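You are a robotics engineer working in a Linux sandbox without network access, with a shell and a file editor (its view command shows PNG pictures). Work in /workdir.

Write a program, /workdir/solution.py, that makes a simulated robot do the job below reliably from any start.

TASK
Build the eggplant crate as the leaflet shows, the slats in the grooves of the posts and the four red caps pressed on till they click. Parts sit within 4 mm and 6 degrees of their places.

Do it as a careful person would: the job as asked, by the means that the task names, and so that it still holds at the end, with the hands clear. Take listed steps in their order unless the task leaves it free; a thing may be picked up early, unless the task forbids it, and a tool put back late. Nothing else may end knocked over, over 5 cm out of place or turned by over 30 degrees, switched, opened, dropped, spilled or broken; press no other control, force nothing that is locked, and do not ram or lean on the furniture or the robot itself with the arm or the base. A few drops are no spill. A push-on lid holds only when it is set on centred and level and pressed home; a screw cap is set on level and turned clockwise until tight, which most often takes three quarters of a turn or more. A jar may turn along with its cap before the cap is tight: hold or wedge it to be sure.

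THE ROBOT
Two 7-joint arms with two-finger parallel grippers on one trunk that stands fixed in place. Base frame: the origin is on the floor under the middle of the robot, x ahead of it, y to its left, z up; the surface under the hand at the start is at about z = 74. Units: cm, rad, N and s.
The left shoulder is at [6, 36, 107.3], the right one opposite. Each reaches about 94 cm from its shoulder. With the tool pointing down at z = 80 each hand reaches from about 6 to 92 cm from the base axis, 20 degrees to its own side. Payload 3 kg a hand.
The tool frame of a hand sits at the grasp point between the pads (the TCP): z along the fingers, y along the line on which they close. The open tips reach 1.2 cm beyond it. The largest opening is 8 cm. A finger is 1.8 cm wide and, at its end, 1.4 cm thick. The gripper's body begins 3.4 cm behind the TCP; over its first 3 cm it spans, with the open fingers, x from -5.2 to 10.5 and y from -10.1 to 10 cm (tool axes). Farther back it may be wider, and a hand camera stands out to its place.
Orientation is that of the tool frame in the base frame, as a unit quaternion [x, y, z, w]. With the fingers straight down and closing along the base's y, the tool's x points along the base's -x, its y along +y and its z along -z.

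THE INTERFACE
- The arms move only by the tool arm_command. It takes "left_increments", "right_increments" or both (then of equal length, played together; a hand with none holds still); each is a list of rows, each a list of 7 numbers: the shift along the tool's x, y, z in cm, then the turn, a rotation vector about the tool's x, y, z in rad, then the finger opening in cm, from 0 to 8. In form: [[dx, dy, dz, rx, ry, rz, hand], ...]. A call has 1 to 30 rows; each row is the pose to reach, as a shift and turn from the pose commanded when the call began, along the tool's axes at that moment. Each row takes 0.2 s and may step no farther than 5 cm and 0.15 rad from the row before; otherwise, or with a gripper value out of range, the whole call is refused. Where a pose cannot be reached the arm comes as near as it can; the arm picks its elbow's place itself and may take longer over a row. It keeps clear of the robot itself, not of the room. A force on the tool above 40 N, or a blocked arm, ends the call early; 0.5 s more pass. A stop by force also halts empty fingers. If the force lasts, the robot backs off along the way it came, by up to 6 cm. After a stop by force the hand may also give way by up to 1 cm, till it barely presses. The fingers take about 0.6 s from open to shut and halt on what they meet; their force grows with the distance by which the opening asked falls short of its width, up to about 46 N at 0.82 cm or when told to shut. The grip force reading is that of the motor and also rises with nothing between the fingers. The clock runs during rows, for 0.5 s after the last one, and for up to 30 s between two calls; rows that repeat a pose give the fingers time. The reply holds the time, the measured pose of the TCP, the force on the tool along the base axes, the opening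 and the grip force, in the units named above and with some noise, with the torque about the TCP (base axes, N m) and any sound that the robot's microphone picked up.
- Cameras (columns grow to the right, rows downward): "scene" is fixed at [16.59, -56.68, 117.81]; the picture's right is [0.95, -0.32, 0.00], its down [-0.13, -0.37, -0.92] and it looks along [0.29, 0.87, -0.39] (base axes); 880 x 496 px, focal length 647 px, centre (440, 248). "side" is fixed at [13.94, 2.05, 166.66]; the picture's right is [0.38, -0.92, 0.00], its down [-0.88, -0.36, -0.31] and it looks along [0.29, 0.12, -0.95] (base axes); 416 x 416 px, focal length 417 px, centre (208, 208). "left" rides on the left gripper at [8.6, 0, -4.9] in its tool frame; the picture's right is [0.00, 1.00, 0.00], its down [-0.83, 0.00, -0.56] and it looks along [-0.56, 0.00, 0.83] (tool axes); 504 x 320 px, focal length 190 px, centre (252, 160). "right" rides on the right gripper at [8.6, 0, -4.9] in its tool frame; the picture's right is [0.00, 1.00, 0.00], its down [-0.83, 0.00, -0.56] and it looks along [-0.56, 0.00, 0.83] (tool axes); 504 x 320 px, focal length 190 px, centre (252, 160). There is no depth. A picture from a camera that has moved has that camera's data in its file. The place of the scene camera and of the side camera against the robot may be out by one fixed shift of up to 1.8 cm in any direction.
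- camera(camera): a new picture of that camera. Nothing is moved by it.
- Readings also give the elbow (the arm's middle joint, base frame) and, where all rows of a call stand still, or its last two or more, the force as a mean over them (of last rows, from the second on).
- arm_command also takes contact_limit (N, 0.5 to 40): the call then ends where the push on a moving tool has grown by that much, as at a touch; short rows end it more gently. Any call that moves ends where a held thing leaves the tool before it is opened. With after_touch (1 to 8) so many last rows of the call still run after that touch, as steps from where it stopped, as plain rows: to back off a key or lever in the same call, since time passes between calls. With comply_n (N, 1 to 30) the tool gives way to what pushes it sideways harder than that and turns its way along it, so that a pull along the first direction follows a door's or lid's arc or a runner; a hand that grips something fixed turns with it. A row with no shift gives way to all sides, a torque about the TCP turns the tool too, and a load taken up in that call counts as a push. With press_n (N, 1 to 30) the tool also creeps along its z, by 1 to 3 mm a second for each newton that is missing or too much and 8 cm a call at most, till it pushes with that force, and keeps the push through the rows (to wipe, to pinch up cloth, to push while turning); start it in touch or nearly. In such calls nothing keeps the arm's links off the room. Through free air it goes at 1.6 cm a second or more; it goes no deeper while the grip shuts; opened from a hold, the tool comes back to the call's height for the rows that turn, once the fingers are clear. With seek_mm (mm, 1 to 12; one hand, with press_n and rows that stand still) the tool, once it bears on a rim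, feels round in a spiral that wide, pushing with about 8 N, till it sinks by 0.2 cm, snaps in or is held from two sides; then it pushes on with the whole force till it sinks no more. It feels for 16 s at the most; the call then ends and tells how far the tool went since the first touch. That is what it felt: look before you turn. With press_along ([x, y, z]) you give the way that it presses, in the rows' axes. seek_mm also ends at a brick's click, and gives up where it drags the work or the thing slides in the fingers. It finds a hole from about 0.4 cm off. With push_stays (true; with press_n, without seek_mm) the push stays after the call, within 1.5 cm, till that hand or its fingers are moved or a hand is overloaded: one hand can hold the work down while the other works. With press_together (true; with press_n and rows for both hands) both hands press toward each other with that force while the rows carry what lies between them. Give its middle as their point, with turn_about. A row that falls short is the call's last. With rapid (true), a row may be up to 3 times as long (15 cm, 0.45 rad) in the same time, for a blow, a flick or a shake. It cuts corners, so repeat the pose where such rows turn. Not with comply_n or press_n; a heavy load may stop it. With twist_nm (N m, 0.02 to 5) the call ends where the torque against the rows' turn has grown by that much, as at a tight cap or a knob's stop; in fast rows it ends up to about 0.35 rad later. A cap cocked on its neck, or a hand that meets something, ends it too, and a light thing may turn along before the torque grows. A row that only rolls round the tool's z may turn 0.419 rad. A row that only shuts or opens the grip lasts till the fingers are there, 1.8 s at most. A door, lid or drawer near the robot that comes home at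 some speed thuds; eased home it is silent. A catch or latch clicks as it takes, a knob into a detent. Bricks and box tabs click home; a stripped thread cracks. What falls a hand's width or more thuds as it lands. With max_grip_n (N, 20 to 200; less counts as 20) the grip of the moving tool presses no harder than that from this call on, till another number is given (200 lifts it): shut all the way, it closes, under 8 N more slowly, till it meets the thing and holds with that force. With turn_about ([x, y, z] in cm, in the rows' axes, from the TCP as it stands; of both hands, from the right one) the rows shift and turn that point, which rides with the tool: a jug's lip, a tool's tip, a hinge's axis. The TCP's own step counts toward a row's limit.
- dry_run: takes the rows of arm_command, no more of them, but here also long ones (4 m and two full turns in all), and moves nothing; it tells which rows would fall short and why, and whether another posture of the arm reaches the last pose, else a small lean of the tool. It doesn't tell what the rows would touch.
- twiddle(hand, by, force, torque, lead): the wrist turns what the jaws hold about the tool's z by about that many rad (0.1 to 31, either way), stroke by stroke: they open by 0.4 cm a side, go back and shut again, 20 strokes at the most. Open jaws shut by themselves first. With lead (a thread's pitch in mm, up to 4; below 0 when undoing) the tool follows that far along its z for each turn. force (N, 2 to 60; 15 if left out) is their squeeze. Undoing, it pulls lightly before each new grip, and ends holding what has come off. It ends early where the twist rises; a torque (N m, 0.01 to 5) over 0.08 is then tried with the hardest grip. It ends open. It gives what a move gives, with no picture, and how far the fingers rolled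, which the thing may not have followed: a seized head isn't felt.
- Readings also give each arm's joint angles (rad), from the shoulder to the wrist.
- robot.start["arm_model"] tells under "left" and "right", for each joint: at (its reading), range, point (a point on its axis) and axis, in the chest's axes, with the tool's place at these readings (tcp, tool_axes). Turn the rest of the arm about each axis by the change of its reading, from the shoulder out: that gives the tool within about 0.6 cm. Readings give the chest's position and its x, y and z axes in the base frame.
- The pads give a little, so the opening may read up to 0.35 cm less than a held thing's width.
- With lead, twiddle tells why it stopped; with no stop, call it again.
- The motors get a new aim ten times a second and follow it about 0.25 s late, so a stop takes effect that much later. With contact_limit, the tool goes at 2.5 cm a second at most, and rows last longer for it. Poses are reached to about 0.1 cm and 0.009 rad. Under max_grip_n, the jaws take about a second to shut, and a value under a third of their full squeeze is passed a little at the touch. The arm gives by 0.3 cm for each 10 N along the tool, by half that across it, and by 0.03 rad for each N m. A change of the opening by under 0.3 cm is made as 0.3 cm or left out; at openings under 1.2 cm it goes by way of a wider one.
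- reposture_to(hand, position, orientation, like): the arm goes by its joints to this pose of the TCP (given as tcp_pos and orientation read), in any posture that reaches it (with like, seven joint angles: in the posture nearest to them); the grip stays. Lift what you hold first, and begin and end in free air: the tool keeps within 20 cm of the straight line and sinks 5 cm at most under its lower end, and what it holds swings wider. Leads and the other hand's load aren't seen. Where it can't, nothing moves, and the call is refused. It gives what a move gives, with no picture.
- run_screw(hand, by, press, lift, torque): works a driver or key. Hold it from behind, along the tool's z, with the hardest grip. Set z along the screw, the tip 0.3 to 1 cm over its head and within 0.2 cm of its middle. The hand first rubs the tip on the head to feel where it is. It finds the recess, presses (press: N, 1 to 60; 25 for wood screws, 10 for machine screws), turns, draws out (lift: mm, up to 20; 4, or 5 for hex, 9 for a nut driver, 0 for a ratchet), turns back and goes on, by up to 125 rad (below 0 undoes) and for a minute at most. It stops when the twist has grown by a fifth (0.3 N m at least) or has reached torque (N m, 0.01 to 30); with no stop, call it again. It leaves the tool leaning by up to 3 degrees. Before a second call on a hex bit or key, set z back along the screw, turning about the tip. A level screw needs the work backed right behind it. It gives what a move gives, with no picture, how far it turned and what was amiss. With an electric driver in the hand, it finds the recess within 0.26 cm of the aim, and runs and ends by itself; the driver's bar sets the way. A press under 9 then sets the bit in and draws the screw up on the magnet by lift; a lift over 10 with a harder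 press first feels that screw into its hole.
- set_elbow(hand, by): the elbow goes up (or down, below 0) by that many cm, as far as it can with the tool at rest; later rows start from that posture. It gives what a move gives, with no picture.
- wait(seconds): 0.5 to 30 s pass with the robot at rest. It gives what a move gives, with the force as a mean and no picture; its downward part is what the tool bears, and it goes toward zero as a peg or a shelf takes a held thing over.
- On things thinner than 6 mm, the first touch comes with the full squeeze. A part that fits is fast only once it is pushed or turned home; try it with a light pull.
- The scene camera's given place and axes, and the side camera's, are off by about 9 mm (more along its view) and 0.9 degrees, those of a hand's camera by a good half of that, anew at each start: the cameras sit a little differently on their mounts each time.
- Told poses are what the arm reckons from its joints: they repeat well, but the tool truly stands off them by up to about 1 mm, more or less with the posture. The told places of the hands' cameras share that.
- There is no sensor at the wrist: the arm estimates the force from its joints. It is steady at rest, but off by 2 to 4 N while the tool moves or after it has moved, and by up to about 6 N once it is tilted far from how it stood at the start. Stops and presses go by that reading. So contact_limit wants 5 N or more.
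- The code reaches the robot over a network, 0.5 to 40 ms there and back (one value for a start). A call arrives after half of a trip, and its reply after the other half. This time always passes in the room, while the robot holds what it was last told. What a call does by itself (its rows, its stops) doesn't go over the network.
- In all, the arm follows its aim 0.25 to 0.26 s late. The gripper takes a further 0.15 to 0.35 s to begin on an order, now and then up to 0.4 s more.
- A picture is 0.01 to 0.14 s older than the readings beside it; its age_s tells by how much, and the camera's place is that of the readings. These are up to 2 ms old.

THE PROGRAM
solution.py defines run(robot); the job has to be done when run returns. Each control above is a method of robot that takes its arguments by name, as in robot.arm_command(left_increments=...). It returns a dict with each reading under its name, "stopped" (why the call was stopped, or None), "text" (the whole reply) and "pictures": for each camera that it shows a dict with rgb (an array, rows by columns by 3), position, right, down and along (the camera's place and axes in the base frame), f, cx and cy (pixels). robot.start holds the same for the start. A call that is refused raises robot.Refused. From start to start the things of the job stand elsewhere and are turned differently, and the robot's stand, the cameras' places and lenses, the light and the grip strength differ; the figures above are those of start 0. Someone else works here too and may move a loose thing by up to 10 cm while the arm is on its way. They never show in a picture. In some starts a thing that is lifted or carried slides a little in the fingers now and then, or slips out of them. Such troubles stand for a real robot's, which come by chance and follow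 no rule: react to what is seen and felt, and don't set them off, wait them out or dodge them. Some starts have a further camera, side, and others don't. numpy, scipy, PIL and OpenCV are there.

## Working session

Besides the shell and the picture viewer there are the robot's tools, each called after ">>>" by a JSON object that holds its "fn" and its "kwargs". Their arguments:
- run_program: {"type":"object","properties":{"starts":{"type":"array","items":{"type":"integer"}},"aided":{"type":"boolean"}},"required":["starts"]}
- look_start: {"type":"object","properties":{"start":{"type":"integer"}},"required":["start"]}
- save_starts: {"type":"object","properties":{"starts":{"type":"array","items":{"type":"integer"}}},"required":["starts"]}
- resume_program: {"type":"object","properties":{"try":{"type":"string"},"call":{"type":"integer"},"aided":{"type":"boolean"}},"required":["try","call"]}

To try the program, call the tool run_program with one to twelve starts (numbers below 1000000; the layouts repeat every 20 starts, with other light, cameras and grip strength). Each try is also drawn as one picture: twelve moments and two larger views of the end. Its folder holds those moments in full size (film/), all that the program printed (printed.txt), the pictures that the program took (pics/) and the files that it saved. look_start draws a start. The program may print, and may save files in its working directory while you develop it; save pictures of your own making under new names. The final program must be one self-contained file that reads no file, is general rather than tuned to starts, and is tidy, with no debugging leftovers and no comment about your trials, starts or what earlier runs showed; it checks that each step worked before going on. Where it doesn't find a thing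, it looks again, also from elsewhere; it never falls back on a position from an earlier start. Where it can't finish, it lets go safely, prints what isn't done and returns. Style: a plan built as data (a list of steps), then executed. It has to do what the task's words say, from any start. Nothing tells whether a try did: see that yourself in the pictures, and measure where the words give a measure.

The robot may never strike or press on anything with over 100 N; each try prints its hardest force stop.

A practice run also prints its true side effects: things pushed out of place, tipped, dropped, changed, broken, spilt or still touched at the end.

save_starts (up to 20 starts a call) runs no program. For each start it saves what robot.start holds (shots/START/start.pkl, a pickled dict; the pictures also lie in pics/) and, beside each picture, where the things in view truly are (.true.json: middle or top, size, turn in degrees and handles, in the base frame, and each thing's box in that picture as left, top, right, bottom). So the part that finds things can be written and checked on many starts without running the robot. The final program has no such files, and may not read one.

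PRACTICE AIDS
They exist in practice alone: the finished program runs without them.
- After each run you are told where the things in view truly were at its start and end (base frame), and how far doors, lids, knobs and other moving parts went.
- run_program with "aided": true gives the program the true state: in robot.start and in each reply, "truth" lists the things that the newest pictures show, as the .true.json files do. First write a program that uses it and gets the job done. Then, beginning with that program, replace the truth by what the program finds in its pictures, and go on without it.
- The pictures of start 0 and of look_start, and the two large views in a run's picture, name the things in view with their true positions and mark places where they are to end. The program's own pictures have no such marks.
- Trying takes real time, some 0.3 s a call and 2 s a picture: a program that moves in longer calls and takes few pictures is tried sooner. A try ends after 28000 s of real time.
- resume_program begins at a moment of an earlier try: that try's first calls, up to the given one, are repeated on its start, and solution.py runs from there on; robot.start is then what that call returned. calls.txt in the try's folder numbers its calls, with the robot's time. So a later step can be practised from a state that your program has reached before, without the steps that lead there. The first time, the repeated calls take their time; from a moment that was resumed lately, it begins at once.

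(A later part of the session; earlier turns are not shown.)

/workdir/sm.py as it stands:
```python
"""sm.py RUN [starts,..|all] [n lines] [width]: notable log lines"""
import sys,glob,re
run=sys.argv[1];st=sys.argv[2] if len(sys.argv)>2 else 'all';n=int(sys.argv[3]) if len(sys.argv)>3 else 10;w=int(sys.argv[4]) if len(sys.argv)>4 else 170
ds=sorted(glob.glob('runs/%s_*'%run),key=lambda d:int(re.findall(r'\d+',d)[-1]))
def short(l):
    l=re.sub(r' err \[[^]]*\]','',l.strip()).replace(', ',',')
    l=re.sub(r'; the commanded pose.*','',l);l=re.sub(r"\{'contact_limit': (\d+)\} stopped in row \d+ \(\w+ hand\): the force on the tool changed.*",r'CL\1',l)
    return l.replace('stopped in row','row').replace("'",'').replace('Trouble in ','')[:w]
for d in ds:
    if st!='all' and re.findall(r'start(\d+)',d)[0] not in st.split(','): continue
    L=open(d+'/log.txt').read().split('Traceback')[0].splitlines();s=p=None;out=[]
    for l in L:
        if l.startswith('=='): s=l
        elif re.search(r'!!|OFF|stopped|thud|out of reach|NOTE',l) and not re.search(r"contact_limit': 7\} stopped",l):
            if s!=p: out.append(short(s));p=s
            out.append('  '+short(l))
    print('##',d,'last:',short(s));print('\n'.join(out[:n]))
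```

```bash
cd /workdir && sed -n 1,380p parts/g_job.py
```

```text
# ------------------------------------------------------------------ knowing what is where

IN_RACK = (0.2, 0.2, 0.03, 0.02, 0.02, 0.05)
IN_SOCKET = (0.06, 0.06, 0.01, 0.005, 0.005, 0.04)
AS_GRIPPED = (0.5, 0.05, 0.5, 0.005, 0.012, 0.01)
IN_HAND = (0.5, 0.05, 0.5, 0.005, 0.1, 0.01)
IN_HAND_ROUGHLY = (0.5, 0.2, 0.5, 0.2, 0.1, 0.1)
ON_TABLE = (1.0, 1.0, 0.02, 0.005, 0.005, 0.2)
LOOSE = (0.5, 0.5, 0.5, 0.15, 0.15, 0.15)
FREE = (0.3, 0.3, 0.3, 0.05, 0.05, 0.05)
STILL = (0.1, 0.1, 0.1, 0.01, 0.01, 0.01)

PARKED = tool_pose(42, -42, 106, 50, -10)
HIGH_UP = [tool_pose(44, 18, 110, 0, 20), tool_pose(60, 18, 110, 0, 15)]
ALL_ROUND = ((0, 10), (65, 20), (-60, 5), (-120, 10), (-180, 25))


class Scene:
    """The two arms, and what they have seen."""

    def __init__(self, robot):
        self.left, self.right = Arm(robot, 'left'), Arm(robot, 'right')
        self.left.other, self.right.other = self.right, self.left
        self.fixtures = {}          # floor, racks and leaflet by kind
        self.parts = []
        self.base = {}              # part -> the floor or rack that it stands in
        self.seated = {}            # seat's name -> part
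        self.wall = np.array([0, 1.0, 52.0])
        self.edge = 45.0            # the x at which the table begins
        self.asides = itertools.cycle((0, -1, 1))       # a look that is repeated is taken from elsewhere
        self.level = TABLE          # the height that the hands keep above, higher while parts may lie anywhere
        self.surveyed = False

    def things(self, without=()):
        return [thing for thing in [*self.fixtures.values(), *self.parts] if thing not in without]

    def relief(self, *without):
        vice = [self.right.hand] if self.right.load else []
        return Relief(self.things((*without, self.left.load)) + vice, self.wall, self.level)

    def with_contents(self, thing):
        return [thing] + [part for part in self.parts if self.base.get(part) is thing]

    def missing(self):
        return [kind for kind, (count, _) in KIT.items() for _ in range(count - sum(part.kind == kind for part in self.parts))]

    def in_crate(self, part):
        return (abs(apply(inv(self.fixtures['floor'].pose) @ part.pose, part.shape.points)[:, :2]) < (10.7, 7.4)).all(1).any()

    def astray(self, part):
        """Whether a part is anywhere but in a rack, in its seat or, if it is a cap, upright beside the crate."""
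        return part not in self.base and (part.kind != 'cap' or lean_of(part.pose) > 10 or self.in_crate(part))

    def seat_pose(self, seat):
        """Where the seat is now: slats and caps go by the posts as these truly stand."""
        pose = self.fixtures[seat.base].pose @ seat.pose if seat.base else seat.pose
        posts = [self.seated[name].pose for name in seat.posts if name in self.seated]
        if len(posts) == 1 and seat.kind == 'cap':
            return posts[0] @ shift(z=POST_HEIGHT - CAP_DEPTH)
        if len(posts) == 2:
            a, b = (apply(inv(pose) @ post, (0, 0, POST_HEIGHT)) for post in posts)
            return pose @ upright(*(a + b)[:2] / 2, 0, np.degrees(np.arctan((b - a)[1] / (b - a)[0])))
        return pose

    def sits_in(self, part, seat):
        middle = shift(*part.shape.middle)
        gaps = [apart(self.seat_pose(seat) @ twirl @ middle, part.pose @ middle) for twirl in seat.turns]
        return part.kind == seat.kind and any(distance < 0.35 and angle < 5.5 for distance, angle in gaps)

    # ---- looking

    def view_of(self, arm, point, distance, yaw, pitch):
        """A picture of the point from about this far and this way round, or None if the hand can't get there."""
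        relief, axes = self.relief(), tool_pose(0, 0, 0, yaw, pitch)
        goal = shift(*(point - apply(axes @ MOUNT, (0, 0, distance)))) @ axes
        hand, inward = arm.outline(8), unit(np.array([50, 20 * arm.sign]) - goal[:2, 3])
        for way in range(0, 15, 2):
            pose = shift(*way * inward) @ goal
            pose = raised(pose, max(relief.rise(apply(pose, hand), 2.5) + 2.5, 0))
            route = arm.ease(pose) > 0.2 and relief.wall_gap(apply(pose, hand)) > 2.5 and arm.route(pose, relief, 8)
            if route:
                arm.follow(route, 8)
                return arm.look()
        return None

    def views_of(self, arm, point, distance, angles=ALL_ROUND, aside=0):
        return [view for view in [self.view_of(arm, point, distance, yaw + 20 * aside, pitch) for yaw, pitch in angles] if view]

    def watch(self):
        """Brings the right hand's camera to where it sees the left hand's load from the side."""
        arm, relief, load = self.right, self.relief(), self.left.load
        options = []
        for yaw, distance in itertools.product(range(0, 111, 10), (22, 25, 28, 31, 35)):
            axes = tool_pose(0, 0, 0, yaw, -35)
            pose = shift(*(load.middle - 1.5 * UP - apply(axes @ MOUNT, (0, 0, distance)))) @ axes
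            options.append((distance / (abs(axes[:3, 0] @ self.left.pose[:3, 1]) + 0.3) + 0.05 * abs(yaw - 70), pose))
        for _, pose in sorted(options, key=lambda option: option[0]) if not arm.load else ():
            roomy = arm.ease(pose) > 0.2 and relief.rise(apply(pose, arm.outline(8)), 1.5) < -2
            if roomy and arm.gap_to_other([raised(pose, height) for height in (0, 5, 10)], 8) > 3:
                route = arm.route(pose, relief, 8)
                if route and arm.gap_to_other([raised(T, height) for T in route[2] for height in (0, 5)], 8) > 2.5:
                    with suppress(Trouble):
                        arm.follow(route, 8)
                    return

    def best_of(self, views, things, poses, play, reaches=(3, 2), far=0, pivot=None):
        """Fits things as one body, starting with the first at each of the poses; keeps the fit that the views bear out best."""
        pivot = shift(*things[0].shape.middle * (play in (LOOSE, FREE, STILL))) if pivot is None else pivot
        group, tried = Group(things, play, things[0].pose @ pivot), []
        for pose in poses:
            group.move_to(pose @ pivot)
            group.origin = group.pivot
            fit(views, [group], self.things(), reaches, far=far)
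            share, length = support(views, things, self.things(), creases=True)
            tried.append(((share - 0.6) * length if share > 0.6 else share - 1, share, group.pivot))
        _, share, pose = max(tried, key=lambda result: result[0])
        group.move_to(pose)
        return share

    def refine(self, views, part):
        """Measures a part in its rack; a post may face any of four ways."""
        turns = QUARTERS if part.kind == 'post' else (0,)
        return self.best_of(views, [part], [part.pose @ turn('z', angle) for angle in turns], IN_RACK)

    def locate(self, views, fixture):
        """Measures the floor or a rack with what stands in it, and tries round about if it isn't where it was thought to be."""
        things, pose = self.with_contents(fixture), fixture.pose
        share = self.best_of(views, things, [pose], STANDING, (4, 4, 3, 2), 8)
        for enough, steps in ((0.68, (0, -1.5, 1.5)), (0.45, range(-9, 10, 3))):
            if share < enough:
                poses = [shift(x, y) @ pose @ turn('z', yaw) for x in steps for y in steps for yaw in (0, -8, 8)]
                share = self.best_of(views, things, [fixture.pose] + poses, STANDING, (4, 3, 2), 12)

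    def track(self, views, fixture):
        things = self.with_contents(fixture)
        fit(views, [Group(things, STANDING)], self.things(), (4, 3, 2), far=8)
        if support(views, things, self.things())[0] < 0.5:
            self.locate(views, fixture)
        if support(views, things, self.things())[0] < 0.5:
            raise Trouble(f'the {fixture.kind} is not where it was')

    def side_view(self, fixture):
        """A picture from the right hand, with its camera's place set by the fixture."""
        view = self.right.look()
        view.lens = copy.copy(view.lens)
        fit([view], [Group(self.with_contents(fixture), RIGID)], self.things(), (4, 3, 2), view.lens, 6)
        return view

    def measure_load(self, own, side, firm):
        """Measures how the load sits in the fingers, from the hand's own view and from the side."""
        arm = self.left
        part, pivot, play = arm.load, inv(arm.hold), IN_HAND if firm else IN_HAND_ROUGHLY
        if self.best_of([own, side], [part], [part.pose], AS_GRIPPED if firm else play, (3, 2), 0, pivot) < 0.8:
            slides = [turn(axis, angle) for axis in ('y' if firm else 'xy') for angle in (0, *range(-33, 34, 6))]
            slides += [shift(x, 0, z) for x in (-0.6, 0, 0.6) for z in (-0.6, 0, 0.6)]
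            first = part.pose
            self.best_of([own, side], [part], [own.tool @ slide @ arm.hold for slide in slides], play, (4, 3, 2), 8, pivot)
            self.best_of([own, side], [part], [first, part.pose], AS_GRIPPED if firm else play, (3, 2), 0, pivot)
        arm.hold = inv(own.tool) @ part.pose

    # ---- the first look round

    def survey(self):
        if self.surveyed:
            return
        self.right.go(PARKED)
        self.right.trail, self.parts, self.base, views, aside = [], [], {}, [], next(self.asides)
        for pose in HIGH_UP:
            self.left.go(shift(y=7 * aside) @ pose, opening=8)
            views.append(self.left.look())
        self.find_fixtures(views)
        floor = self.fixtures['floor']
        views += self.views_of(self.left, floor.pose[:3, 3], 22, ((0, 0), (70, 25), (-90, 0), (-180, 25), (-135, 0), (-45, 30)))
        for kind in RACKS:
            views += self.views_of(self.left, self.fixtures[kind].pose[:3, 3], 24, [(-20, 15)])
        if calibrate(views, [Group([floor], STANDING)], self.things()) < 0.7:
            raise Trouble('the floor cannot be made out')
        for kind in RACKS:
            self.locate(views, self.fixtures[kind])
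        fit(views, [Group([self.fixtures['leaflet']], (2, 2, 0.05, 0.001, 0.02, 0.1))], self.things(), (8, 6, 4, 3))
        for part in self.parts:
            self.refine(views, part)
        overhead = Overhead(views)
        self.wall, self.edge = overhead.wall(self.fixtures['long rack'].pose[1, 3] + 5), overhead.near_edge()
        self.find_caps(views)
        self.calibrate_right()
        self.surveyed = True

    def calibrate_right(self):
        rack = self.fixtures['short rack']
        self.left.travel(tool_pose(42, 34, 104), self.relief())
        views = self.views_of(self.right, rack.pose[:3, 3], 24, ((0, 0), (130, 20), (70, -20)))
        groups = [Group(self.with_contents(self.fixtures[kind]), RIGID) for kind in ('short rack', 'floor')]
        calibrate(views, groups, self.things())
        self.right.retrace()

    def find_fixtures(self, views):
        overhead = Overhead(views)
        free = np.ones(overhead.grid.shape[:2], bool)
        for kind, look in LOOKS.items():
            allowed = free
            if kind == 'leaflet':
                way = overhead.grid - self.fixtures['floor'].pose[:2, 3]
                allowed = (way[..., 0] > 5) & (way[..., 0] < 35) & (abs(way[..., 1]) < 25)
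            _, pose = overhead.search(look, allowed, 1)[0]
            self.fixtures[kind] = Thing(kind, pose)
            free = free & (np.linalg.norm(overhead.grid - pose[:2, 3], axis=2) > 10)
            for held, place in RACKS.get(kind, []):
                self.parts.append(Thing(held, pose @ place))
                self.base[self.parts[-1]] = self.fixtures[kind]
        self.wall = overhead.wall(self.fixtures['long rack'].pose[1, 3] + 5)

    def find_caps(self, views):
        """Finds the caps that stand on the table or on the plate of the posts' rack by their colour."""
        leaflet = self.fixtures['leaflet']
        for view in views:
            _, _, stats, centres = cv2.connectedComponentsWithStats((colours(view)['red'] > 0.5).astype(np.uint8))
            for area, centre in zip(stats[1:, cv2.CC_STAT_AREA], centres[1:]):
                spot = view.on_level(centre, TABLE + 1.2)
                size = area * (apply(inv(view.pose), spot)[2] / view.focal) ** 2
                caps = [part for part in self.parts if part.kind == 'cap']
                if not 4 < size < 30 or view.covered(spot[None], [leaflet])[0] or any(np.linalg.norm(cap.middle - spot) < 2.6 for cap in caps):
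                    continue
                cap = Thing('cap', np.eye(4))
                if self.best_of(views, [cap], [upright(*spot[:2], TABLE + 0.1, yaw) for yaw in (0, 30, 60)], LOOSE, (8, 6, 4, 3, 2)) > 0.55:
                    self.settle(views, cap)
                    self.parts.append(cap)

    def settle(self, views, cap):
        """Sets a cap that stands nearly upright level on what is under it, unless the views speak against that."""
        if lean_of(cap.pose) < 12:
            leaning, share = cap.pose, support(views, [cap], self.things(), creases=True)[0]
            under = self.relief(cap).rise(np.array([[*cap.pose[:2, 3], 0]]), 0)
            if self.best_of(views, [cap], [upright(*cap.pose[:2, 3], under, yaw_of(cap.pose))], STANDING) < share - 0.06:
                cap.pose = leaning

    # ---- looking again after a mishap

    def take_stock(self):
        """Checks that all is still where it was, and finds again what isn't."""
        arm, spot, aside = self.left, np.r_[self.left.pose[:2, 3], TABLE + 2], next(self.asides) if self.missing() else 0
        arm.go(raised(arm.aim, np.clip(104 - arm.aim[2, 3], 0, 6)), 1.5)
        self.right.retrace()
        self.level = TABLE + 14
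        views = self.views_of(arm, spot, 26)
        for pose in HIGH_UP[:0 if self.right.load else 2]:
            arm.travel(pose, self.relief(), 8)
            views.append(arm.look())
        self.drop_absent(views)
        for fixture in [None, *(self.fixtures[kind] for kind in ('floor', *RACKS))]:
            if self.missing():
                more = self.views_of(arm, fixture.middle, 28, aside=aside) if fixture else []
                self.search(more + views[-2:] if more else views)
        self.level = TABLE
        for part in [part for part in self.parts if part not in self.base and part is not self.right.load]:
            if self.astray(part):
                self.inspect(part)

    def drop_absent(self, views):
        """Measures floor and racks anew, and forgets the parts that aren't where they were."""
        for kind in ('floor', *RACKS):
            self.locate(views, self.fixtures[kind])
        for part in [part for part in self.parts if part is not self.right.load]:
            before, middle = part.pose, shift(*part.shape.middle)
            share = self.best_of(views, [part], [before], FREE)
            distance, angle = apart(before @ middle, part.pose @ middle)
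            part.pose = before
            if share < 0.62 or distance > 0.35 or angle > 6:
                self.forget(part)

    def note_seated(self, views, part, seat):
        self.base[part], in_crate = self.fixtures[seat.base], seat in SEATS
        if in_crate:
            self.seated[seat.name] = part
        pose = self.seat_pose(seat)
        if part.kind == 'post' and not in_crate:
            pose = upright(*pose[:3, 3], yaw_of(part.pose))
        self.best_of(views, [part], [pose], IN_SOCKET if in_crate else IN_RACK)

    def note_loose(self, part):
        self.base.pop(part, None)
        self.seated = {name: other for name, other in self.seated.items() if other is not part}

    def forget(self, part):
        self.parts.remove(part)
        self.note_loose(part)

    def search(self, views):
        """Searches the views for the missing parts; if there are several, each once more with the others in their places."""
        wanted = [Thing(kind, np.eye(4)) for kind in self.missing()]
        for part in wanted * min(len(wanted), 2):
            poses = [part.pose] if part in self.parts else []
            self.parts = [other for other in self.parts if other is not part]
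            poses += poses_along(edge_cloud(views, self.things(), KIT[part.kind][1]), part.kind, self.things())
            if poses and self.best_of(views, [part], poses, LOOSE, (4, 3, 2, 2)) > 0.55 and self.orient(views, part) > 0.68 and self.lies_free(part):
                self.parts.append(part)
                if part.kind == 'cap':
                    self.settle(views, part)

    def orient(self, views, part):
        return self.best_of(views, [part], [part.pose @ twirl for twirl in MISTAKABLE[part.kind]], LOOSE, (3, 3, 2))

    def lies_free(self, part):
        return depth_in(self.things([part]), apply(part.pose, part.shape.points)).max() < 0.4

    def inspect(self, part):
        """Measures a stray part from near by; it may turn out to have fallen into a seat."""
        views = self.views_of(self.left, part.middle, 19)
        self.best_of(views, [part], [part.pose], LOOSE, (4, 3, 2), 6)
        if self.orient(views, part) < 0.62 or not self.lies_free(part):
            self.forget(part)
            return
        for seat in SEATS + rack_seats(part.kind):
            if part.kind != 'cap' and seat.name not in self.seated and self.sits_in(part, seat):
                self.note_seated(views, part, seat)


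# ------------------------------------------------------------------ the job

Choice = namedtuple('Choice', 'cost part grip seat twirl', defaults=(np.inf, None, None, None, None))


class Job(Scene):
    def __init__(self, robot):
        super().__init__(robot)
        self.homes = {}             # rack -> where it stood before the hand slid it
        self.misses = []            # tool poses at which a grip has failed
        self.firm = True            # whether the left hand's load sits square in the fingers

    # ---- choosing

    def destination(self, part, grip, seats, relief, limit=np.inf):
        """The best of the seats for a part that is held in this way."""
        best, yaw, corners = Choice(limit), coordinates(part.pose @ grip.tool)[3], hand_shape(round(grip.width + 1.2, 1)).corners
        for seat in [seat for seat in seats if seat.cost < limit and (grip.firm or not seat.base)]:
            pose = self.seat_pose(seat)
            for twirl in seat.turns:
                put = pose @ twirl @ grip.tool
                possible = seat.cost < best.cost and (corners @ put[2, :3]).min() + put[2, 3] + seat.may_fall > TABLE + 0.2
                cost = seat.cost + strain(self.left, put, seat.entry + 2) if possible else np.inf
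                if cost < best.cost:
                    cost += abs(wrap(coordinates(put)[3] - yaw)) / 180 + seat.release(relief, put, grip.width + 1.2)[0]
                if cost < best.cost:
                    best = Choice(cost, part, grip, seat, twirl)
        return best

    def choose(self, parts, seats, any_grip=False):
        """The best way to take one of the parts and bring it to one of the seats."""
        best = Choice()
        for part in parts:
            relief = self.relief(part)
            burden = 10 * relief.buries(part)
            for grip in loose_grips(part, self.relief()) if any_grip else GRIPS[part.kind]:
                if burden + grip.cost >= best.cost:
                    break
                take = part.pose @ grip.approach
                cost = burden + grip.cost + tightness(relief, apply(take, hand_skin(grip.opening)))
                if cost < best.cost and part.shape.depth(apply(grip.tool, BODY_SKIN)).max() < -0.4:
                    cost += strain(self.left, take, 7, 14) + sum(5 * np.exp(-d - a / 15) for d, a in (apart(take, T) for T in self.misses))
                    choice = self.destination(part, grip, seats, relief, best.cost - cost) if cost < best.cost else Choice()
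                    if choice.part:
                        best = choice._replace(cost=cost + choice.cost)
        return best

    def spare_seats(self, part):
        """Where a part can be put for the time being."""
        relief, seats = self.relief(part), []
        for seat in rack_seats(part.kind):
            points = apply(self.seat_pose(seat), part.shape.points)
            if self.relief(part, self.fixtures[seat.base]).rise(points, 0.5) < 0:
                seats.append(seat)
        if part.kind in ('long slat', 'short slat', 'divider') and not self.right.load:
            seats += [Vice(part.kind, roll) for roll in (-90, -60, -120, -30)]
        for spot in relief.free_spots(part.shape.radius + 0.5, self.edge):
            for seat in table_seats(part.kind, spot):
                if part.kind == 'post':
                    again = seat.pose @ tool_pose(0, 0, 8.0, 0, -45)
                    seat.cost += min(tightness(relief, apply(raised(again, 0.6), hand_skin(3.7))) + strain(self.left, again), 12)
```

```bash
cd /workdir && sed -n 381,741p parts/g_job.py
```

```text
                seats.append(seat)
        return seats

    def ways_round(self, start, goal):
        """Two short ways (lists of x, y) from pose to pose that lead round the crate rather than over it."""
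        floor, ways = self.fixtures['floor'].pose, []
        corners = [apply(floor, (a * 15, b * 12, 0)) for a, b in CORNERS]
        for stops in itertools.chain(*(itertools.permutations(corners, count) for count in range(3))):
            ends = apply(inv(floor), [start[:3, 3], *stops, goal[:3, 3]])[:, :2]
            over = [(abs(np.linspace(a, b, 30))[:, None] < np.add(CORNER, [[-1], [2]])).all(2).sum(1).mean() for a, b in zip(ends, ends[1:])]
            ways.append((np.linalg.norm(np.diff(ends, axis=0), axis=1) @ (1 + 2 * np.array(over)), [stop[:2] for stop in stops]))
        return [stops for _, stops in sorted(ways, key=lambda way: way[0])[:2]]

    # ---- taking and setting parts

    def grasp(self, thing, grip):
        """Looks at the thing from just over it and shuts the fingers on it. Gives its pose in the tool frame."""
        arm = self.left
        self.right.retrace()
        self.misses.append(thing.pose @ grip.approach)
        arm.travel(raised(thing.pose @ grip.approach, 5), self.relief(), grip.opening, onward=5)
        views, before = [arm.look()], thing.pose
        if thing.kind in RACKS:
            self.track(views, thing)
        elif thing in self.base:
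            self.track(views, self.base[thing])
            self.refine(views, thing)
        elif self.astray(thing):
            self.best_of(views, [thing], [before], STILL)
        else:
            self.best_of(views, [thing], [before], ON_TABLE, (4, 4, 3, 2), 12)
        if support(views, [thing], self.things())[0] < 0.48:
            thing.pose = before
            raise Trouble(f'the {thing.kind} is not where it was')
        goal = arm.true_to(thing.pose @ grip.approach)
        above, lowest = raised(goal, 3), raised(goal, -0.5 * grip.shallow)
        if not arm.move(line(arm.aim, above, 1.0) + [above] + line(above, lowest, 0.5), contact_limit=8):
            if not grip.shallow or arm.pose[2, 3] > goal[2, 3] + 0.15:
                raise Trouble(f'the fingers met something beside the {thing.kind}')
            arm.go(raised(arm.aim, 0.06))
        error = untwist(inv(arm.pose) @ thing.pose @ grip.approach)
        arm.grip(0)
        if arm.width < 0.45 or (grip.firm and abs(arm.width - grip.width) > 0.35):
            arm.grip(grip.opening)
            raise Trouble(f'the fingers missed the {thing.kind}')
        self.misses.pop()
        return twist(error * (1, 0, 1, 0, 1, 0)) @ inv(grip.tool)

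    def take(self, part, grip):
        arm = self.left
        arm.hold = self.grasp(part, grip)
        arm.load, self.firm = part, grip.firm
        self.note_loose(part)
        if self.right.load:
            self.right.load = None
            self.right.grip(2.6)
            self.right.go(VICE @ shift(z=-12), 2.0)
            self.right.trail = [PARKED]
            self.right.retrace()
        arm.go(raised(arm.aim, 2.5), 0.6)

    def let_go(self):
        arm = self.left
        arm.load = None
        arm.grip(min(round(arm.width, 1) + 1.2, 8))
        arm.go(raised(arm.aim, 6), 1.5)

    def line_up(self, seat, twirl):
        """Brings the load over its seat and measures both, once more if it has turned in the fingers. Gives the tool's goal."""
        arm, base = self.left, self.fixtures[seat.base or 'floor']
        for _ in range(3):
            hold = arm.hold
            over = raised(self.seat_pose(seat) @ twirl @ inv(hold), seat.entry + 1.2)
            ways = self.ways_round(arm.aim, over) if seat.kind != 'post' else ()
            arm.travel(over, self.relief(), ways=ways, onward=seat.entry + 1.2 - seat.may_fall)
            self.watch()
            own = arm.look()
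            if seat.base:
                self.track([own], base)
            side = self.side_view(base) if seat.base else self.right.look()
            if seat.posts:
                fit([own, side], [Group([self.seated[name]], IN_SOCKET) for name in seat.posts], self.things(), (2, 2))
            self.measure_load(own, side, self.firm)
            if apart(hold, arm.hold)[1] < 6:
                return self.seat_pose(seat) @ twirl @ inv(arm.hold)
            self.right.retrace()
        raise Trouble(f'the {seat.kind} does not stay put in the fingers')

    def lower_into(self, seat, twirl):
        """Lowers the load into its seat. False if it stuck on the way, and has been lifted off again."""
        arm, put = self.left, self.line_up(seat, twirl)
        cost, height = seat.release(self.relief(), put, arm.width + 1.2)
        if cost == np.inf and seat in SEATS:
            raise Trouble(f'the hand has no room to set the {seat.kind} in')
        way = max(seat.ways_in(self.seat_pose(seat), put), key=lambda way: (arm.ease(way[0]), arm.gap_to_other(way[:1], 0)))
        way = [raised(T, max(put[2, 3] + height - T[2, 3], 0)) for T in way]
        arm.go(arm.true_to(way[0]), 0.5)
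        *way, goal = (arm.true_to(T) for T in [*way, raised(put, height)])
        poses = line(arm.aim, way[0]) + [T for a, b in zip(way, way[1:]) for T in line(a, b, 0.15)] + line(way[-1], goal, 0.5)
        arm.move(poses, contact_limit=9)

        def stuck():
            return seat.base and arm.pose[2, 3] - goal[2, 3] > (0.55 if seat.kind == 'cap' else 0.4)

        if stuck() and seat.kind in ('post', 'cap'):
            arm.move([arm.aim], press_n=12, seek_mm=3, press_along=arm.downward)
        if not stuck():
            return True
        arm.go(raised(way[0], 4), 0.5)
        self.measure_load(arm.look(), self.side_view(self.fixtures[seat.base]), self.firm)
        self.right.retrace()
        return False

    def press_home(self):
        """Presses the held cap down till it clicks."""
        arm, start = self.left, self.left.aim
        if not arm.heard:
            arm.move([start] * 10, press_n=30, press_along=arm.downward)
        if not arm.heard:
            arm.go(start, 0.2)
            arm.go(raised(start, -1.4), 0.05, contact_limit=35)
        return bool(arm.heard)

    def set_in(self, seat, twirl):
        """Puts the load in the seat, and checks that it stays there."""
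        arm, part = self.left, self.left.load
        if not any(self.lower_into(seat, twirl) for _ in range(3)):
            raise Trouble(f'the {seat.kind} does not go in')
        if seat.kind == 'cap' and seat.base and not self.press_home():
            raise Trouble('the cap did not click')
        self.let_go()
        part.pose = self.seat_pose(seat) @ twirl
        if not seat.base:
            self.take_stock()
            return
        views = [arm.look()]
        self.track(views, self.fixtures[seat.base])
        views.append(self.side_view(self.fixtures[seat.base]))
        if self.best_of(views, [part], [self.seat_pose(seat) @ twirl], FREE) < 0.6 or (seat in SEATS and not self.sits_in(part, seat)):
            raise Trouble(f'the {seat.kind} does not sit right')
        self.note_seated(views, part, seat)

    def hand_over(self, seat, twirl):
        """Gives the load to the right hand, which turns it on edge."""
        left, right, part = self.left, self.right, self.left.load
        right.retrace()
        left.travel(seat.pose @ twirl @ inv(left.hold), self.relief(), ways=self.ways_round(left.aim, seat.pose))
        right.go(seat.tool @ shift(z=-12))
        self.measure_load(left.look(), right.look(), self.firm)
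        left.go(left.true_to(seat.pose @ twirl @ inv(left.hold)), 1.0)
        right.go(seat.tool @ shift(z=-4), 2.0, opening=2.6)
        if not right.go(right.true_to(seat.tool), 0.5, contact_limit=8):
            raise Trouble(f'the right hand met the {part.kind}')
        right.grip(0)
        if abs(right.width - 0.7) > 0.3:
            right.grip(2.6)
            raise Trouble(f'the right hand missed the {part.kind}')
        right.load, right.hold = part, inv(seat.tool) @ seat.pose @ twirl
        self.let_go()
        right.go(VICE)

    def bring(self, choice):
        """Carries out a choice. False if there is none."""
        if not choice.part:
            return False
        if not self.left.load:
            self.take(choice.part, choice.grip)
        (self.hand_over if isinstance(choice.seat, Vice) else self.set_in)(choice.seat, choice.twirl)
        return True

    # ---- making room

    def slide(self, thing, goals):
        """Slides a rack over the table, or the divider along its slot, to the first of the goals for which the hand has room."""
        arm = self.left
        here, there = self.relief(*[thing][thing.kind in RACKS:]), self.relief(*self.with_contents(thing))

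        def cost(grip, pose, relief):
            return tightness(relief, apply(pose @ grip.tool, hand_skin(grip.opening))) + strain(arm, pose @ grip.tool, 10)

        grips = [(grip.cost + cost(grip, thing.pose, here), grip) for grip in GRIPS[thing.kind]]
        grips = [(first, grip) for first, grip in grips if first < np.inf]
        for goal in goals if grips else ():
            total, grip = min(((first + cost(grip, goal, there), grip) for first, grip in grips), key=lambda option: option[0])
            if total < np.inf:
                start, step = thing.pose, inv(thing.pose) @ goal
                hold = self.grasp(thing, grip)
                if thing.kind in RACKS:
                    self.homes.setdefault(thing, start)
                arm.go(arm.true_to(thing.pose @ step @ inv(hold)), 0.4, contact_limit=15)
                Group(self.with_contents(thing), RIGID).move_to(arm.pose @ hold)
                self.let_go()
                self.track([arm.look()], self.base.get(thing, thing))
                return True
        return False

    def shift_divider(self, parts, seat, limit):
        """Slides the divider half out of its slot, for it stands in the hand's way to the short slats."""
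        rack = self.fixtures['short rack']
        for divider in [part for part in self.with_contents(rack) if part.kind == 'divider' and seat.kind == 'short slat']:
            start, relief, options = divider.pose, self.relief(rack, divider), []
            for x in (-4.6, 4.6):
                divider.pose = start @ shift(*(inv(start) @ rack.pose @ (x, 0, 0, 1))[:1])
                if relief.rise(apply(divider.pose, divider.shape.points), 0.5) < 0:
                    costs = [self.choose([part], [seat]).cost for part in parts]
                    options += [(np.minimum(costs, 20).sum(), divider.pose)] * int(min(costs) < limit - 1)
            divider.pose = start
            return self.slide(divider, [goal for _, goal in sorted(options, key=lambda option: option[0])])
        return False

    def shift_rack(self, rack, kind):
        """Slides the rack a little, to where the hand has room to take the parts of this kind."""
        arm, things = self.left, self.with_contents(rack)
        relief, foot, options = self.relief(*things), rack.shape.points + 0.2 * UP, []
        for x, y, yaw in itertools.product(range(-6, 7, 2), range(-7, 8), (0, -10, 10, -20, 20)):
            way = [shift(k * x, k * y) @ rack.pose @ turn('z', k * yaw) for k in (0.5, 1)]
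            if all(relief.rise(apply(T, foot), 0.5) < 0 < relief.wall_gap(apply(T, foot)) - 0.5 for T in way):
                options.append((np.hypot(x, y) + 0.12 * abs(yaw), way[-1]))

        def within_reach(goal):
            def roomy(tool):
                return tightness(relief, apply(tool, hand_skin(1.9))) == 0 and arm.ease(tool) > 0.2
            places = [goal @ inv(rack.pose) @ part.pose for part in things if part.kind == kind]
            return sum(any(roomy(place @ grip.tool) for grip in GRIPS[kind] if grip.cost < 0.6) for place in places)

        goals, now = [goal for _, goal in sorted(options, key=lambda option: option[0])], within_reach(rack.pose)
        counts = sorted({sum(part.kind == kind for part in things), now + 1}, reverse=True)
        return self.slide(rack, (goal for count in counts if count > now for goal in goals if within_reach(goal) >= count))

    def drag(self, part):
        """Drags a part over the table under the fingertips, to where there is room to take it."""
        arm, relief, alone, flat = self.left, self.relief(part), Relief([part], self.wall), lying(part)
        points, hand = apply(part.pose, part.shape.points), hand_skin(1.2)
        takes = [(flat.pose @ grip.approach, grip.opening) for grip in loose_grips(flat, Relief([flat], self.wall)) if grip.firm][:40:3]

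        @lru_cache(maxsize=None)
        def clear(x, y):
            there = points + (x, y, 0)
            on_table = there[:, 0].mean() > self.edge + 3 and 0 < relief.wall_gap(there) < WORK_WIDTH
            return on_table and relief.rise(there, 0.5 if np.hypot(x, y) > 3 else 0) < 0.25

        @lru_cache(maxsize=None)
        def roomy(x, y):
            return relief.rise(apply(shift(x, y) @ flat.pose, flat.shape.points), 0.5) < 0.1 and any(
                arm.ease(shift(x, y) @ take) > 0.6 and tightness(relief, apply(shift(x, y) @ take, hand_skin(opening + 1))) == 0
                for take, opening in takes)

        for touch in touches(part, alone) if shortest_way(clear, roomy) else ():
            def passable(x, y):
                return clear(x, y) and strain(arm, shift(x, y) @ touch, 6) + tightness(relief, apply(shift(x, y) @ touch, hand)) < np.inf
            free = strain(arm, touch, 7, 14) + tightness(relief, apply(touch, hand)) < np.inf
            way = free and shortest_way(passable, roomy)
            if way:
                arm.travel(raised(touch, 3), self.relief(), 1.2, onward=3)
                if not arm.go(raised(touch, -1.5), 0.4, contact_limit=7):
                    arm.move([T @ arm.aim for T in way], press_n=10, press_along=arm.downward)
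                    part.pose = shift(*(arm.pose - touch)[:2, 3]) @ part.pose
                self.take_stock()
                return True
        return False

    def unbuild(self, stray):
        """Takes one of the parts of the crate that bar the hand's way to a stray part back to its rack."""
        def within_reach(without):
            return any(strain(self.left, stray.pose @ grip.approach, 7, 14) < np.inf for grip in loose_grips(stray, self.relief(*without)))

        capped = [('post', *name[1:]) for name in self.seated if name[0] == 'cap']
        slatted = [post for seat in SEATS if seat.name in self.seated for post in seat.posts]
        removable = [self.seated[seat.name] for seat in SEATS if seat.name in self.seated and not set(seat.posts) & set(capped)
                     and not (seat.name in slatted and capped)]
        if within_reach([]) or not within_reach(removable):
            return False
        for part in list(removable):
            others = [other for other in removable if other is not part]
            removable = others if within_reach(others) else removable
        held = [seat for seat in SEATS if self.seated.get(seat.name) in removable][-1]
        upon = [seat for seat in SEATS if seat.name in self.seated and (held.name in seat.posts or held.posts and seat.posts == held.posts)]
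        part = self.seated[([held] + upon)[-1].name]
        return self.bring(self.choose([part], [seat for seat in self.spare_seats(part) if seat.base]))

    # ---- the steps

    def fetch(self, parts, seat):
        """Takes one of some awkwardly placed parts to the seat, back to its rack, or a step nearer to that."""
        return any(self.bring(self.choose([part], [seat] * (part.kind == seat.kind) + self.spare_seats(part), any_grip=True))
                   for part in parts) or any(self.drag(part) for part in parts if part not in self.base)

    def advance(self, seat):
        """Does one thing toward filling the seat: first of all it sees to the stray parts. False if nothing can be done."""
        strays = [part for part in self.parts if self.astray(part) and (part.kind != 'cap' or seat.kind == 'cap' or self.in_crate(part))]
        strays.sort(key=lambda part: -part.middle[2])
        if self.fetch(strays, seat) or any(self.unbuild(part) for part in strays):
            return True
        if any(self.in_crate(part) for part in strays):
            return False
        parts = [part for part in self.parts if part.kind == seat.kind and part not in self.seated.values() and not self.astray(part)]
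        choice = self.choose(parts, [seat])
        if choice.cost > 7 and parts and seat.kind.endswith('slat'):
            if self.shift_divider(parts, seat, choice.cost) or self.shift_rack(self.base[parts[0]], seat.kind):
                return True
        return self.bring(choice) or self.fetch(parts, seat)

    def fit_part(self, seat):
        """Fills the seat, and before it any earlier one that has been emptied again."""
        for _ in range(25):
            empty = [other for other in SEATS[:SEATS.index(seat) + 1] if other.name not in self.seated]
            if not empty:
                return
            if not self.advance(empty[0]):
                break
        raise Trouble(f'no {empty[0].kind} can be brought to its place')

    def restore_racks(self):
        for rack, home in self.homes.items():
            distance, angle = apart(rack.pose, home)
            if distance > 2.5 or angle > 15:
                self.slide(rack, [home])

    def clear_hands(self):
        self.right.retrace()
        self.left.travel(tool_pose(42, 25, 106), self.relief(), 8)

    def recover(self):
        """After a mishap: puts down what the left hand still holds, and looks at everything again."""
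        arm, part = self.left, self.left.load
        if part:
            arm.go(raised(arm.aim, 3), 1.0)
            self.right.retrace()
            grip = Grip(inv(arm.hold), np.eye(4), arm.width, arm.width + 1.2, 0, self.firm)
            seats = [seat for seat in self.spare_seats(part) if not (self.firm and isinstance(seat, Vice))]
            if not self.bring(self.destination(part, grip, seats, self.relief())):
                raise Trouble(f'there is no place to put the {part.kind}')
        if self.surveyed:
            self.take_stock()

    def give_up(self):
        """Sets down what the hands hold where they are, and tells what isn't done."""
        for arm in (self.left, self.right):
            with suppress(Trouble):
                if arm.load:
                    arm.go(raised(arm.aim, TABLE - arm.aim[2, 3]), 0.5, contact_limit=7)
                    arm.load = None
                    arm.grip(min(arm.width + 1.2, 8))
                    arm.go(raised(arm.aim, 12), 1.5)
        with suppress(Trouble):
            self.clear_hands()
        print('Not done:', ', '.join(seat.kind for seat in SEATS if seat.name not in self.seated) or 'clearing the hands')


def run(robot):
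    job = Job(robot)
    for mishaps in range(MAX_MISHAPS):
        try:
            if mishaps:
                job.recover()
            for name, *arguments in PLAN:
                getattr(job, name)(*arguments)
            return
        except (Trouble, robot.Refused) as trouble:
            print('Mishap:', trouble)
    job.give_up()
```

```bash
cd /workdir && cat hooks.py | head -120; cat lg.py | head -30; ls runs | tail -15
```

```text
# ---- development hooks
import pickle, time, traceback, io, zlib
LOG=open('log.txt','w')
def say(*a):
    print(*a,file=LOG,flush=True)
def P(T): 
    a=Rotation.from_matrix(T[:3,:3]).as_euler('ZYX',degrees=True)
    return '(%.2f %.2f %.2f|%.1f %.1f %.1f)'%(*T[:3,3],*a)
def D(T):
    d=untwist(T);return '[%.2f %.2f %.2f|%.1f %.1f %.1f]'%(*d[:3],*np.degrees(d[3:]))
class Recorder:
    def __init__(s,robot): s.robot=robot;s.start=robot.start;s.tape=[];s.Refused=getattr(robot,'Refused',Exception)
    def __getattr__(s,name):
        def call(**kw):
            drop=name=='arm_command' and ARMED[0] is not None and 'left_increments' in kw
            if drop:
                rows=kw['left_increments'];k=int(ARMED[0]*(len(rows)-2));ARMED[0]=None;rows=[list(x) for x in rows[:k+3]]
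                for x in rows[k:]: x[6]=JOB[0].left.width+0.45
                kw=dict(kw,left_increments=rows)
            r=getattr(s.robot,name)(**kw)
            if drop: r=dict(r,text=r['text']+'\nINJECTED: the held thing left the tool',left_grip_width=r['left_grip_width'])
            s.tape.append((name,kw,r));return r
        return call
REC=[None];ARMED=[None];DROPS=dict(p={},most=0,salt=0);RNG=[None]
_follow=Arm.follow
def follow(self,route,opening=None):
    if self.load and self.side=='left' and DROPS['most']>0 and not route[1] and len(route[2])>8 and not JOB[0].__dict__.get('tidying') and RNG[0].random()<DROPS['p'].get(self.load.kind,0):
        DROPS['most']-=1;ARMED[0]=RNG[0].random()**1.5;say('NOTE drop',self.load.kind,'%.2f'%ARMED[0])
    return _follow(self,route,opening)
Arm.follow=follow
_move=Arm.move
def move(self,poses,opening=None,**kw):
    ok=_move(self,poses,opening,**kw);r=self.reply;s=self.side
    extra=[l for l in r['text'].split('\n') if not l.startswith(('left_','right_','chest','clock','left joints','right joints','hardest','stops so','truth'))]
    say('  #%d %s'%(len(REC[0].tape),s[0]),P(frame(self.pose[:3,:3]@DOWN,self.pose[:3,3])),'err',np.round(self.pose[:3,3]-poses[-1][:3,3],2).tolist(),'w',self.width,'F',r.get(s+'_mean force',r[s+'_ft_force']),'ey %.0f'%r[s+'_elbow'][1],kw or '',' | '.join(extra)[:400])
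    return ok
Arm.move=move
_fit=fit
def fit(views,groups,scenery,reaches=(4,3,2,2),lens=None,far=0):
    _fit(views,groups,scenery,reaches,lens,far)
    if QUIET[0]: return
    for g in groups:
        say('     fit #%d'%len(REC[0].tape),g.things[0].kind,len(g.things),'v%d'%len(views),P(g.things[0].pose),'d',D(inv(g.origin)@g.pivot),'sup %.2f %.0f'%support(views,g.things,scenery),'lens '+D(lens.error) if lens else '')
QUIET=[False]
_best=Job.best_of
def best_of(self,views,thing,poses,*a,**k):
    QUIET[0]=True;r=_best(self,views,thing,poses,*a,**k);QUIET[0]=False
    say('     best',thing[0].kind,P(thing[0].pose),'d',D(inv(poses[0])@thing[0].pose),'%.2f'%r);return r
Job.best_of=best_of
_choose=Job.choose
def choose(self,parts,seats,any_grip=False):
    t=time.time();r=_choose(self,parts,seats,any_grip);self.tidying=any_grip
    if r[1] is None: say('   NOTE choose: none' if any_grip else '   choose: none',[(p.kind,P(p.pose)) for p in parts if any_grip]);return r
    g=r[2];say('   NOTE'*any_grip+'   choose %.1f'%r[0],r.seat.name,'w%.1f'%g.width,'rough'*int(not g.firm),'shallow'*int(g.shallow),r[1].kind,P(r[1].pose),'at',np.round(coordinates(r[1].pose@g.approach),0).astype(int).tolist(),'put',np.round(coordinates(self.seat_pose(r.seat)@r.twirl@g.tool),0).astype(int).tolist(),'open',g.opening,'%.1fs'%(time.time()-t));return r
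Job.choose=choose
def wrap_step(name):
    f=getattr(Job,name)
    def g(self,*a,**k):
        if name=='survey' and self.surveyed or name=='fit_part' and a[0].name in self.seated: return
        say('==',name,*[getattr(x,'name',getattr(x,'kind','')) for x in a],'#%d'%len(REC[0].tape),'t %.0f'%(time.time()-T0));JOB[0]=self
        n=[i for i,s in enumerate(PLAN0) if s[0]==name and s==(name,*a)]
        if n and n[0] not in STEP: STEP.append(n[0]);dump_state(self,('/tmp/' if type(REC[0].robot).__name__=='Fake' else '')+'state_%02d_call%d.pkl'%(n[0],len(REC[0].tape)+CALL0))
        try:
            r=f(self,*a,**k)
            if name=='take_stock':
                dump_state(self,'stock_call%d.pkl'%(len(REC[0].tape)+CALL0));say('   NOTE stock: missing',self.missing(),'astray',[(p.kind,p.middle.round(1).tolist(),round(lean_of(p.pose))) for p in self.parts if self.astray(p)])
            return r
        except Trouble as e: say('!! Trouble in',name,e);raise
    setattr(Job,name,g)
STEP=[];CALL0=0;RESUME=None
class PK(pickle.Pickler):
    def persistent_id(s,o):
        if isinstance(o,type) and o.__name__ in ('Thing','Arm','Lens','Chain','Job','Seat','Group','Vice'): return ('c',o.__name__)
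        if isinstance(o,Shape): return ('s',[k for k in SHAPES if SHAPES[k] is o][0])
        if isinstance(o,Recorder): return ('r',0)
        if isinstance(o,View): return ('n',0)
class UP_(pickle.Unpickler):
    def persistent_load(s,p): return globals()[p[1]] if p[0]=='c' else SHAPES[p[1]] if p[0]=='s' else REC[0] if p[0]=='r' else None
def dump_state(job,name):
    with open(name,'wb') as f: PK(f).dump(job)
def load_state(name):
    with open(name,'rb') as f: return UP_(f).load()
NAMES={'floor':'crate floor','post':'corner post','cap':'corner cap'}
_look=Arm.look
def look(self):
    v=_look(self);r=REC[0].tape[-1][2];j=JOB[0];tr=r.get('truth') if isinstance(r,dict) else None
    if j:
        T=j.things();SNAPS[len(REC[0].tape)]=dict(side=self.side,lens=self.lens.error.copy(),width=self.width,hold=j.left.hold.copy(),load=T.index(j.left.load) if j.left.load else None,other=(self.other.pose,self.other.width),things=[(t.kind,t.pose.copy()) for t in T],wall=j.wall)
    if tr and j and any(t.kind=='cap' for t in j.parts):
        out=[]
        for t in (tr['things'] if isinstance(tr,dict) else tr):
            c=[x for x in j.things() if NAMES.get(x.kind,x.kind)==t['name']]
            if not c: continue
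            x=min(c,key=lambda x:np.linalg.norm(x.middle-t['centre']));d=np.array(t['centre'])-x.middle
            if x is j.left.load and self is j.left: out.append('LOAD d%s tilt %s/%.1f'%(np.round(d@v.tool[:3,:3],2).tolist(),t['tilt'],lean_of(x.pose)))
            elif np.linalg.norm(d)>0.45 and x not in (j.left.load,j.right.load) and all(np.linalg.norm(np.subtract(t['centre'],o))>0.5 for o in TOLD): TOLD.append(t['centre']);out.append('OFF %s %s d%s tilt %s'%(t['name'],t['centre'],d.round(1).tolist(),t['tilt']))
        if out: say('     truth #%d'%len(REC[0].tape),'; '.join(out))
    return v
Arm.look=look
SNAPS={};TOLD=[];PLAN0=list(PLAN);NEW={};JOB=[None];T0=time.time()
for n in {s[0] for s in PLAN}|{'take_stock','drag','unbuild','shift_rack','shift_divider','slide','recover','hand_over'}: wrap_step(n)
_run=run
def run(robot):
    REC[0]=rec=Recorder(robot);RNG[0]=np.random.default_rng(int(np.sum(robot.start['pictures']['left']['rgb'][::7,::7]))+DROPS['salt'] if robot.start.get('pictures',{}).get('left') else 0)
    if RESUME:
        import base64
        job=UP_(io.BytesIO(zlib.decompress(base64.b64decode(RESUME[1])))).load()
        Job.__init__=lambda self,robot: self.__dict__.update({**NEW,**job.__dict__})
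    try: _run(rec)
    except Exception as e:
        say(traceback.format_exc());print('FAILED',repr(e)[:200])
    finally:
        if type(robot).__name__!='Fake':
            def lean(r): return {**r,'pictures':{c:{k:v for k,v in p.items() if k!='rgb'} for c,p in r['pictures'].items()}} if isinstance(r,dict) and r.get('pictures') else r
            with open('tape.pkl','wb') as f: pickle.dump((lean(robot.start),[(n,k,lean(r)) for n,k,r in rec.tape]),f)
            with open('snaps.pkl','wb') as f: pickle.dump(SNAPS,f)
        print('time %.0f'%(time.time()-T0))
"""lg.py RUN START from to [width] [pattern]: log lines between two call numbers"""
import sys,glob,re
d=glob.glob('runs/%s_start%s'%tuple(sys.argv[1:3]))+glob.glob('runs/%s_start%s_*'%tuple(sys.argv[1:3]));a,b=map(int,sys.argv[3:5]);w=int(sys.argv[5]) if len(sys.argv)>5 else 170
k=0;c=0
for l in open(d[0]+'/log.txt').read().split('Traceback')[0].splitlines():
    m=re.search(r'#(\d+)',l);k=int(m.group(1)) if m else k
    if a<=k<=b and c<70 and (len(sys.argv)<7 or re.search(sys.argv[6],l)):
        l=re.sub(r' err \[[^]]*\]','',l.strip()).replace(', ',',');l=re.sub(r'; the commanded pose.*','',l)
        l=re.sub(r"\{'contact_limit': (\d+)\} stopped in row \d+ \(\w+ hand\): the force on the tool changed.*",r'STOP\1',l);l=re.sub(r"\{'contact_limit': (\d+)\}",r'',l)
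        print(l.replace("'",'')[:w]);c+=1
018_start51
018_start7
019_start45
020_start0
020_start12
020_start13
020_start15
020_start18
020_start2
020_start3
020_start4
020_start41
020_start45
020_start46
020_start51
```

```bash
cd /workdir && python sm.py 020 3 60 200 2>&1 | head -70
```

```text
## runs/020_start3 last: == clear_hands #583 t 2221
== fit_part (long slat,-1,0) #127 t 360
  NOTE drop long slat 0.97
  !! fit_part the long slat slipped out of the fingers
== take_stock #140 t 379
  truth #144 OFF corner post [51.5,31.0,80.1] d[-0.1,0.5,0.2] tilt 5; OFF long slat [52.1,21.5,79.7] d[0.1,0.5,-9.2] tilt 6
  NOTE stock: missing [] astray [(cap,[34.3,25.1,75.1],12),(long slat,[52.1,21.4,79.7],174),(post,[51.6,31.0,80.0],5),(post,[52.6,11.1,80.0],5)]
== fit_part (post,-1,-1) #223 t 692
  NOTE   choose 3.3 rack w2.4   post (52.58 11.48 75.96|3.0 0.1 5.3) at [53,11,83,-87,10,1] put [45,14,83,-49,3,3] open 3.7 2.8s
  #231 l (44.87 13.87 85.73|-49.9 5.2 0.5) w 2.38 F [1.42,-2.08,-1.32] ey 29  heard: thud,thud
  truth #234 OFF crate floor [43.0,25.6,76.8] d[-15.3,4.3,1.2] tilt 9; OFF corner post [54.4,22.8,80.1] d[2.8,-8.2,0.1] tilt 9; LOAD d[0.3,-0.06,0.06] tilt 5/0.8; OFF corner post [32.2,30.2,82.4] d[-19.
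  !! fit_part the post rack is not where it was
== recover #234 t 738
  truth #242 OFF crate floor [42.3,26.4,76.7] d[-16.0,5.1,1.1] tilt 9; OFF corner post [53.4,22.7,80.1] d[1.8,-8.3,0.1] tilt 9; LOAD d[0.31,-0.05,0.01] tilt 4/0.9; OFF corner post [32.4,31.4,82.3] d[-19
  !! recover the post rack is not where it was
== recover #242 t 788
  !! recover the post rack is not where it was
== recover #249 t 825
  !! recover the post rack is not where it was
== recover #256 t 842
  #267 l (26.93 1.64 82.98|-60.1 0.0 0.0) w 3.6 F [0.45,-0.64,-0.24] ey 26  heard: thud,thud
  truth #269 OFF corner post [30.0,14.5,1.2] d[3.0,12.9,-78.9] tilt 90
  !! recover the post does not sit right
== take_stock #270 t 874
  truth #397 OFF corner post [54.0,21.5,80.2] d[4.9,2.2,4.7] tilt 9; OFF corner post [32.8,30.6,82.3] d[-9.5,-7.4,2.2] tilt 12; OFF corner post [42.8,37.3,80.5] d[0.5,-0.7,0.4] tilt 7; OFF long slat [35
  truth #400 OFF crate floor [45.4,23.3,76.6] d[-26.0,5.9,1.0] tilt 7; OFF corner post [54.2,15.3,80.2] d[5.1,-4.0,4.7] tilt 7; OFF corner post [37.9,31.6,82.0] d[-4.4,-6.4,1.9] tilt 13; OFF corner post
  truth #403 OFF corner post [54.0,15.9,80.7] d[13.6,-2.6,3.8] tilt 5; OFF corner post [37.5,31.6,81.4] d[-4.8,-6.4,1.3] tilt 12; OFF long slat [37.1,21.3,78.6] d[1.5,-0.3,-1.6] tilt 10
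  NOTE stock: missing [post,post,post,post,cap] astray [(long slat,[35.6,21.6,80.2],22)]
== fit_part (post,-1,-1) #433 t 1457
  NOTE   choose 7.7 right hand w0.7   long slat (34.78 21.62 78.20|107.9 -6.5 21.5) at [35,23,80,-70,18,8] put [47,11,99,-86,14,-30] open 2.9 5.8s
  !! fit_part the long slat is not where it was
== take_stock #436 t 1468
  #573 l (38.02 32.64 92.34|45.2 15.2 -2.0) w 8.0 F [-1.1,-1.1,-2.2] ey 47  the left forearm leant on something,up to 31 N | row 11 (left hand): the arm was blocked (forearm on something outside)
  !! take_stock the left hand stopped on its way
  !! recover the left hand stopped on its way
== take_stock #573 t 2214
  #574 l (37.99 32.73 92.72|45.1 15.0 -1.9) w 8.0 F [-0.4,-0.8,-1.7] ey 46  the left forearm leant on something,up to 42 N | row 2 (left hand): the arm was blocked (forearm on something outside)
  #578 l (37.85 32.71 92.71|42.9 14.4 -2.0) w 8.0 F [-1.0,-0.4,-0.7] ey 46  the left forearm leant on something,up to 27 N | row 3 (left hand): the arm was blocked (forearm on something outside)
  !! take_stock the left hand stopped on its way
  !! recover the left hand stopped on its way
== take_stock #578 t 2218
  #579 l (37.83 32.68 94.05|42.9 14.3 -1.9) w 8.0 F [-1.3,-0.5,-1.9] ey 47  the left forearm leant on something,up to 24 N | row 3 (left hand): the arm was blocked (forearm on something outside)
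  #583 l (37.84 32.67 94.03|42.8 14.3 -1.9) w 8.0 F [-1.3,-0.2,-1.8] ey 47  the left forearm leant on something,up to 11 N | row 2 (left hand): the arm was blocked (forearm on something outside)
  !! take_stock the left hand stopped on its way
  !! recover the left hand stopped on its way
== clear_hands #583 t 2221
  !! clear_hands the left hand has no free way
```

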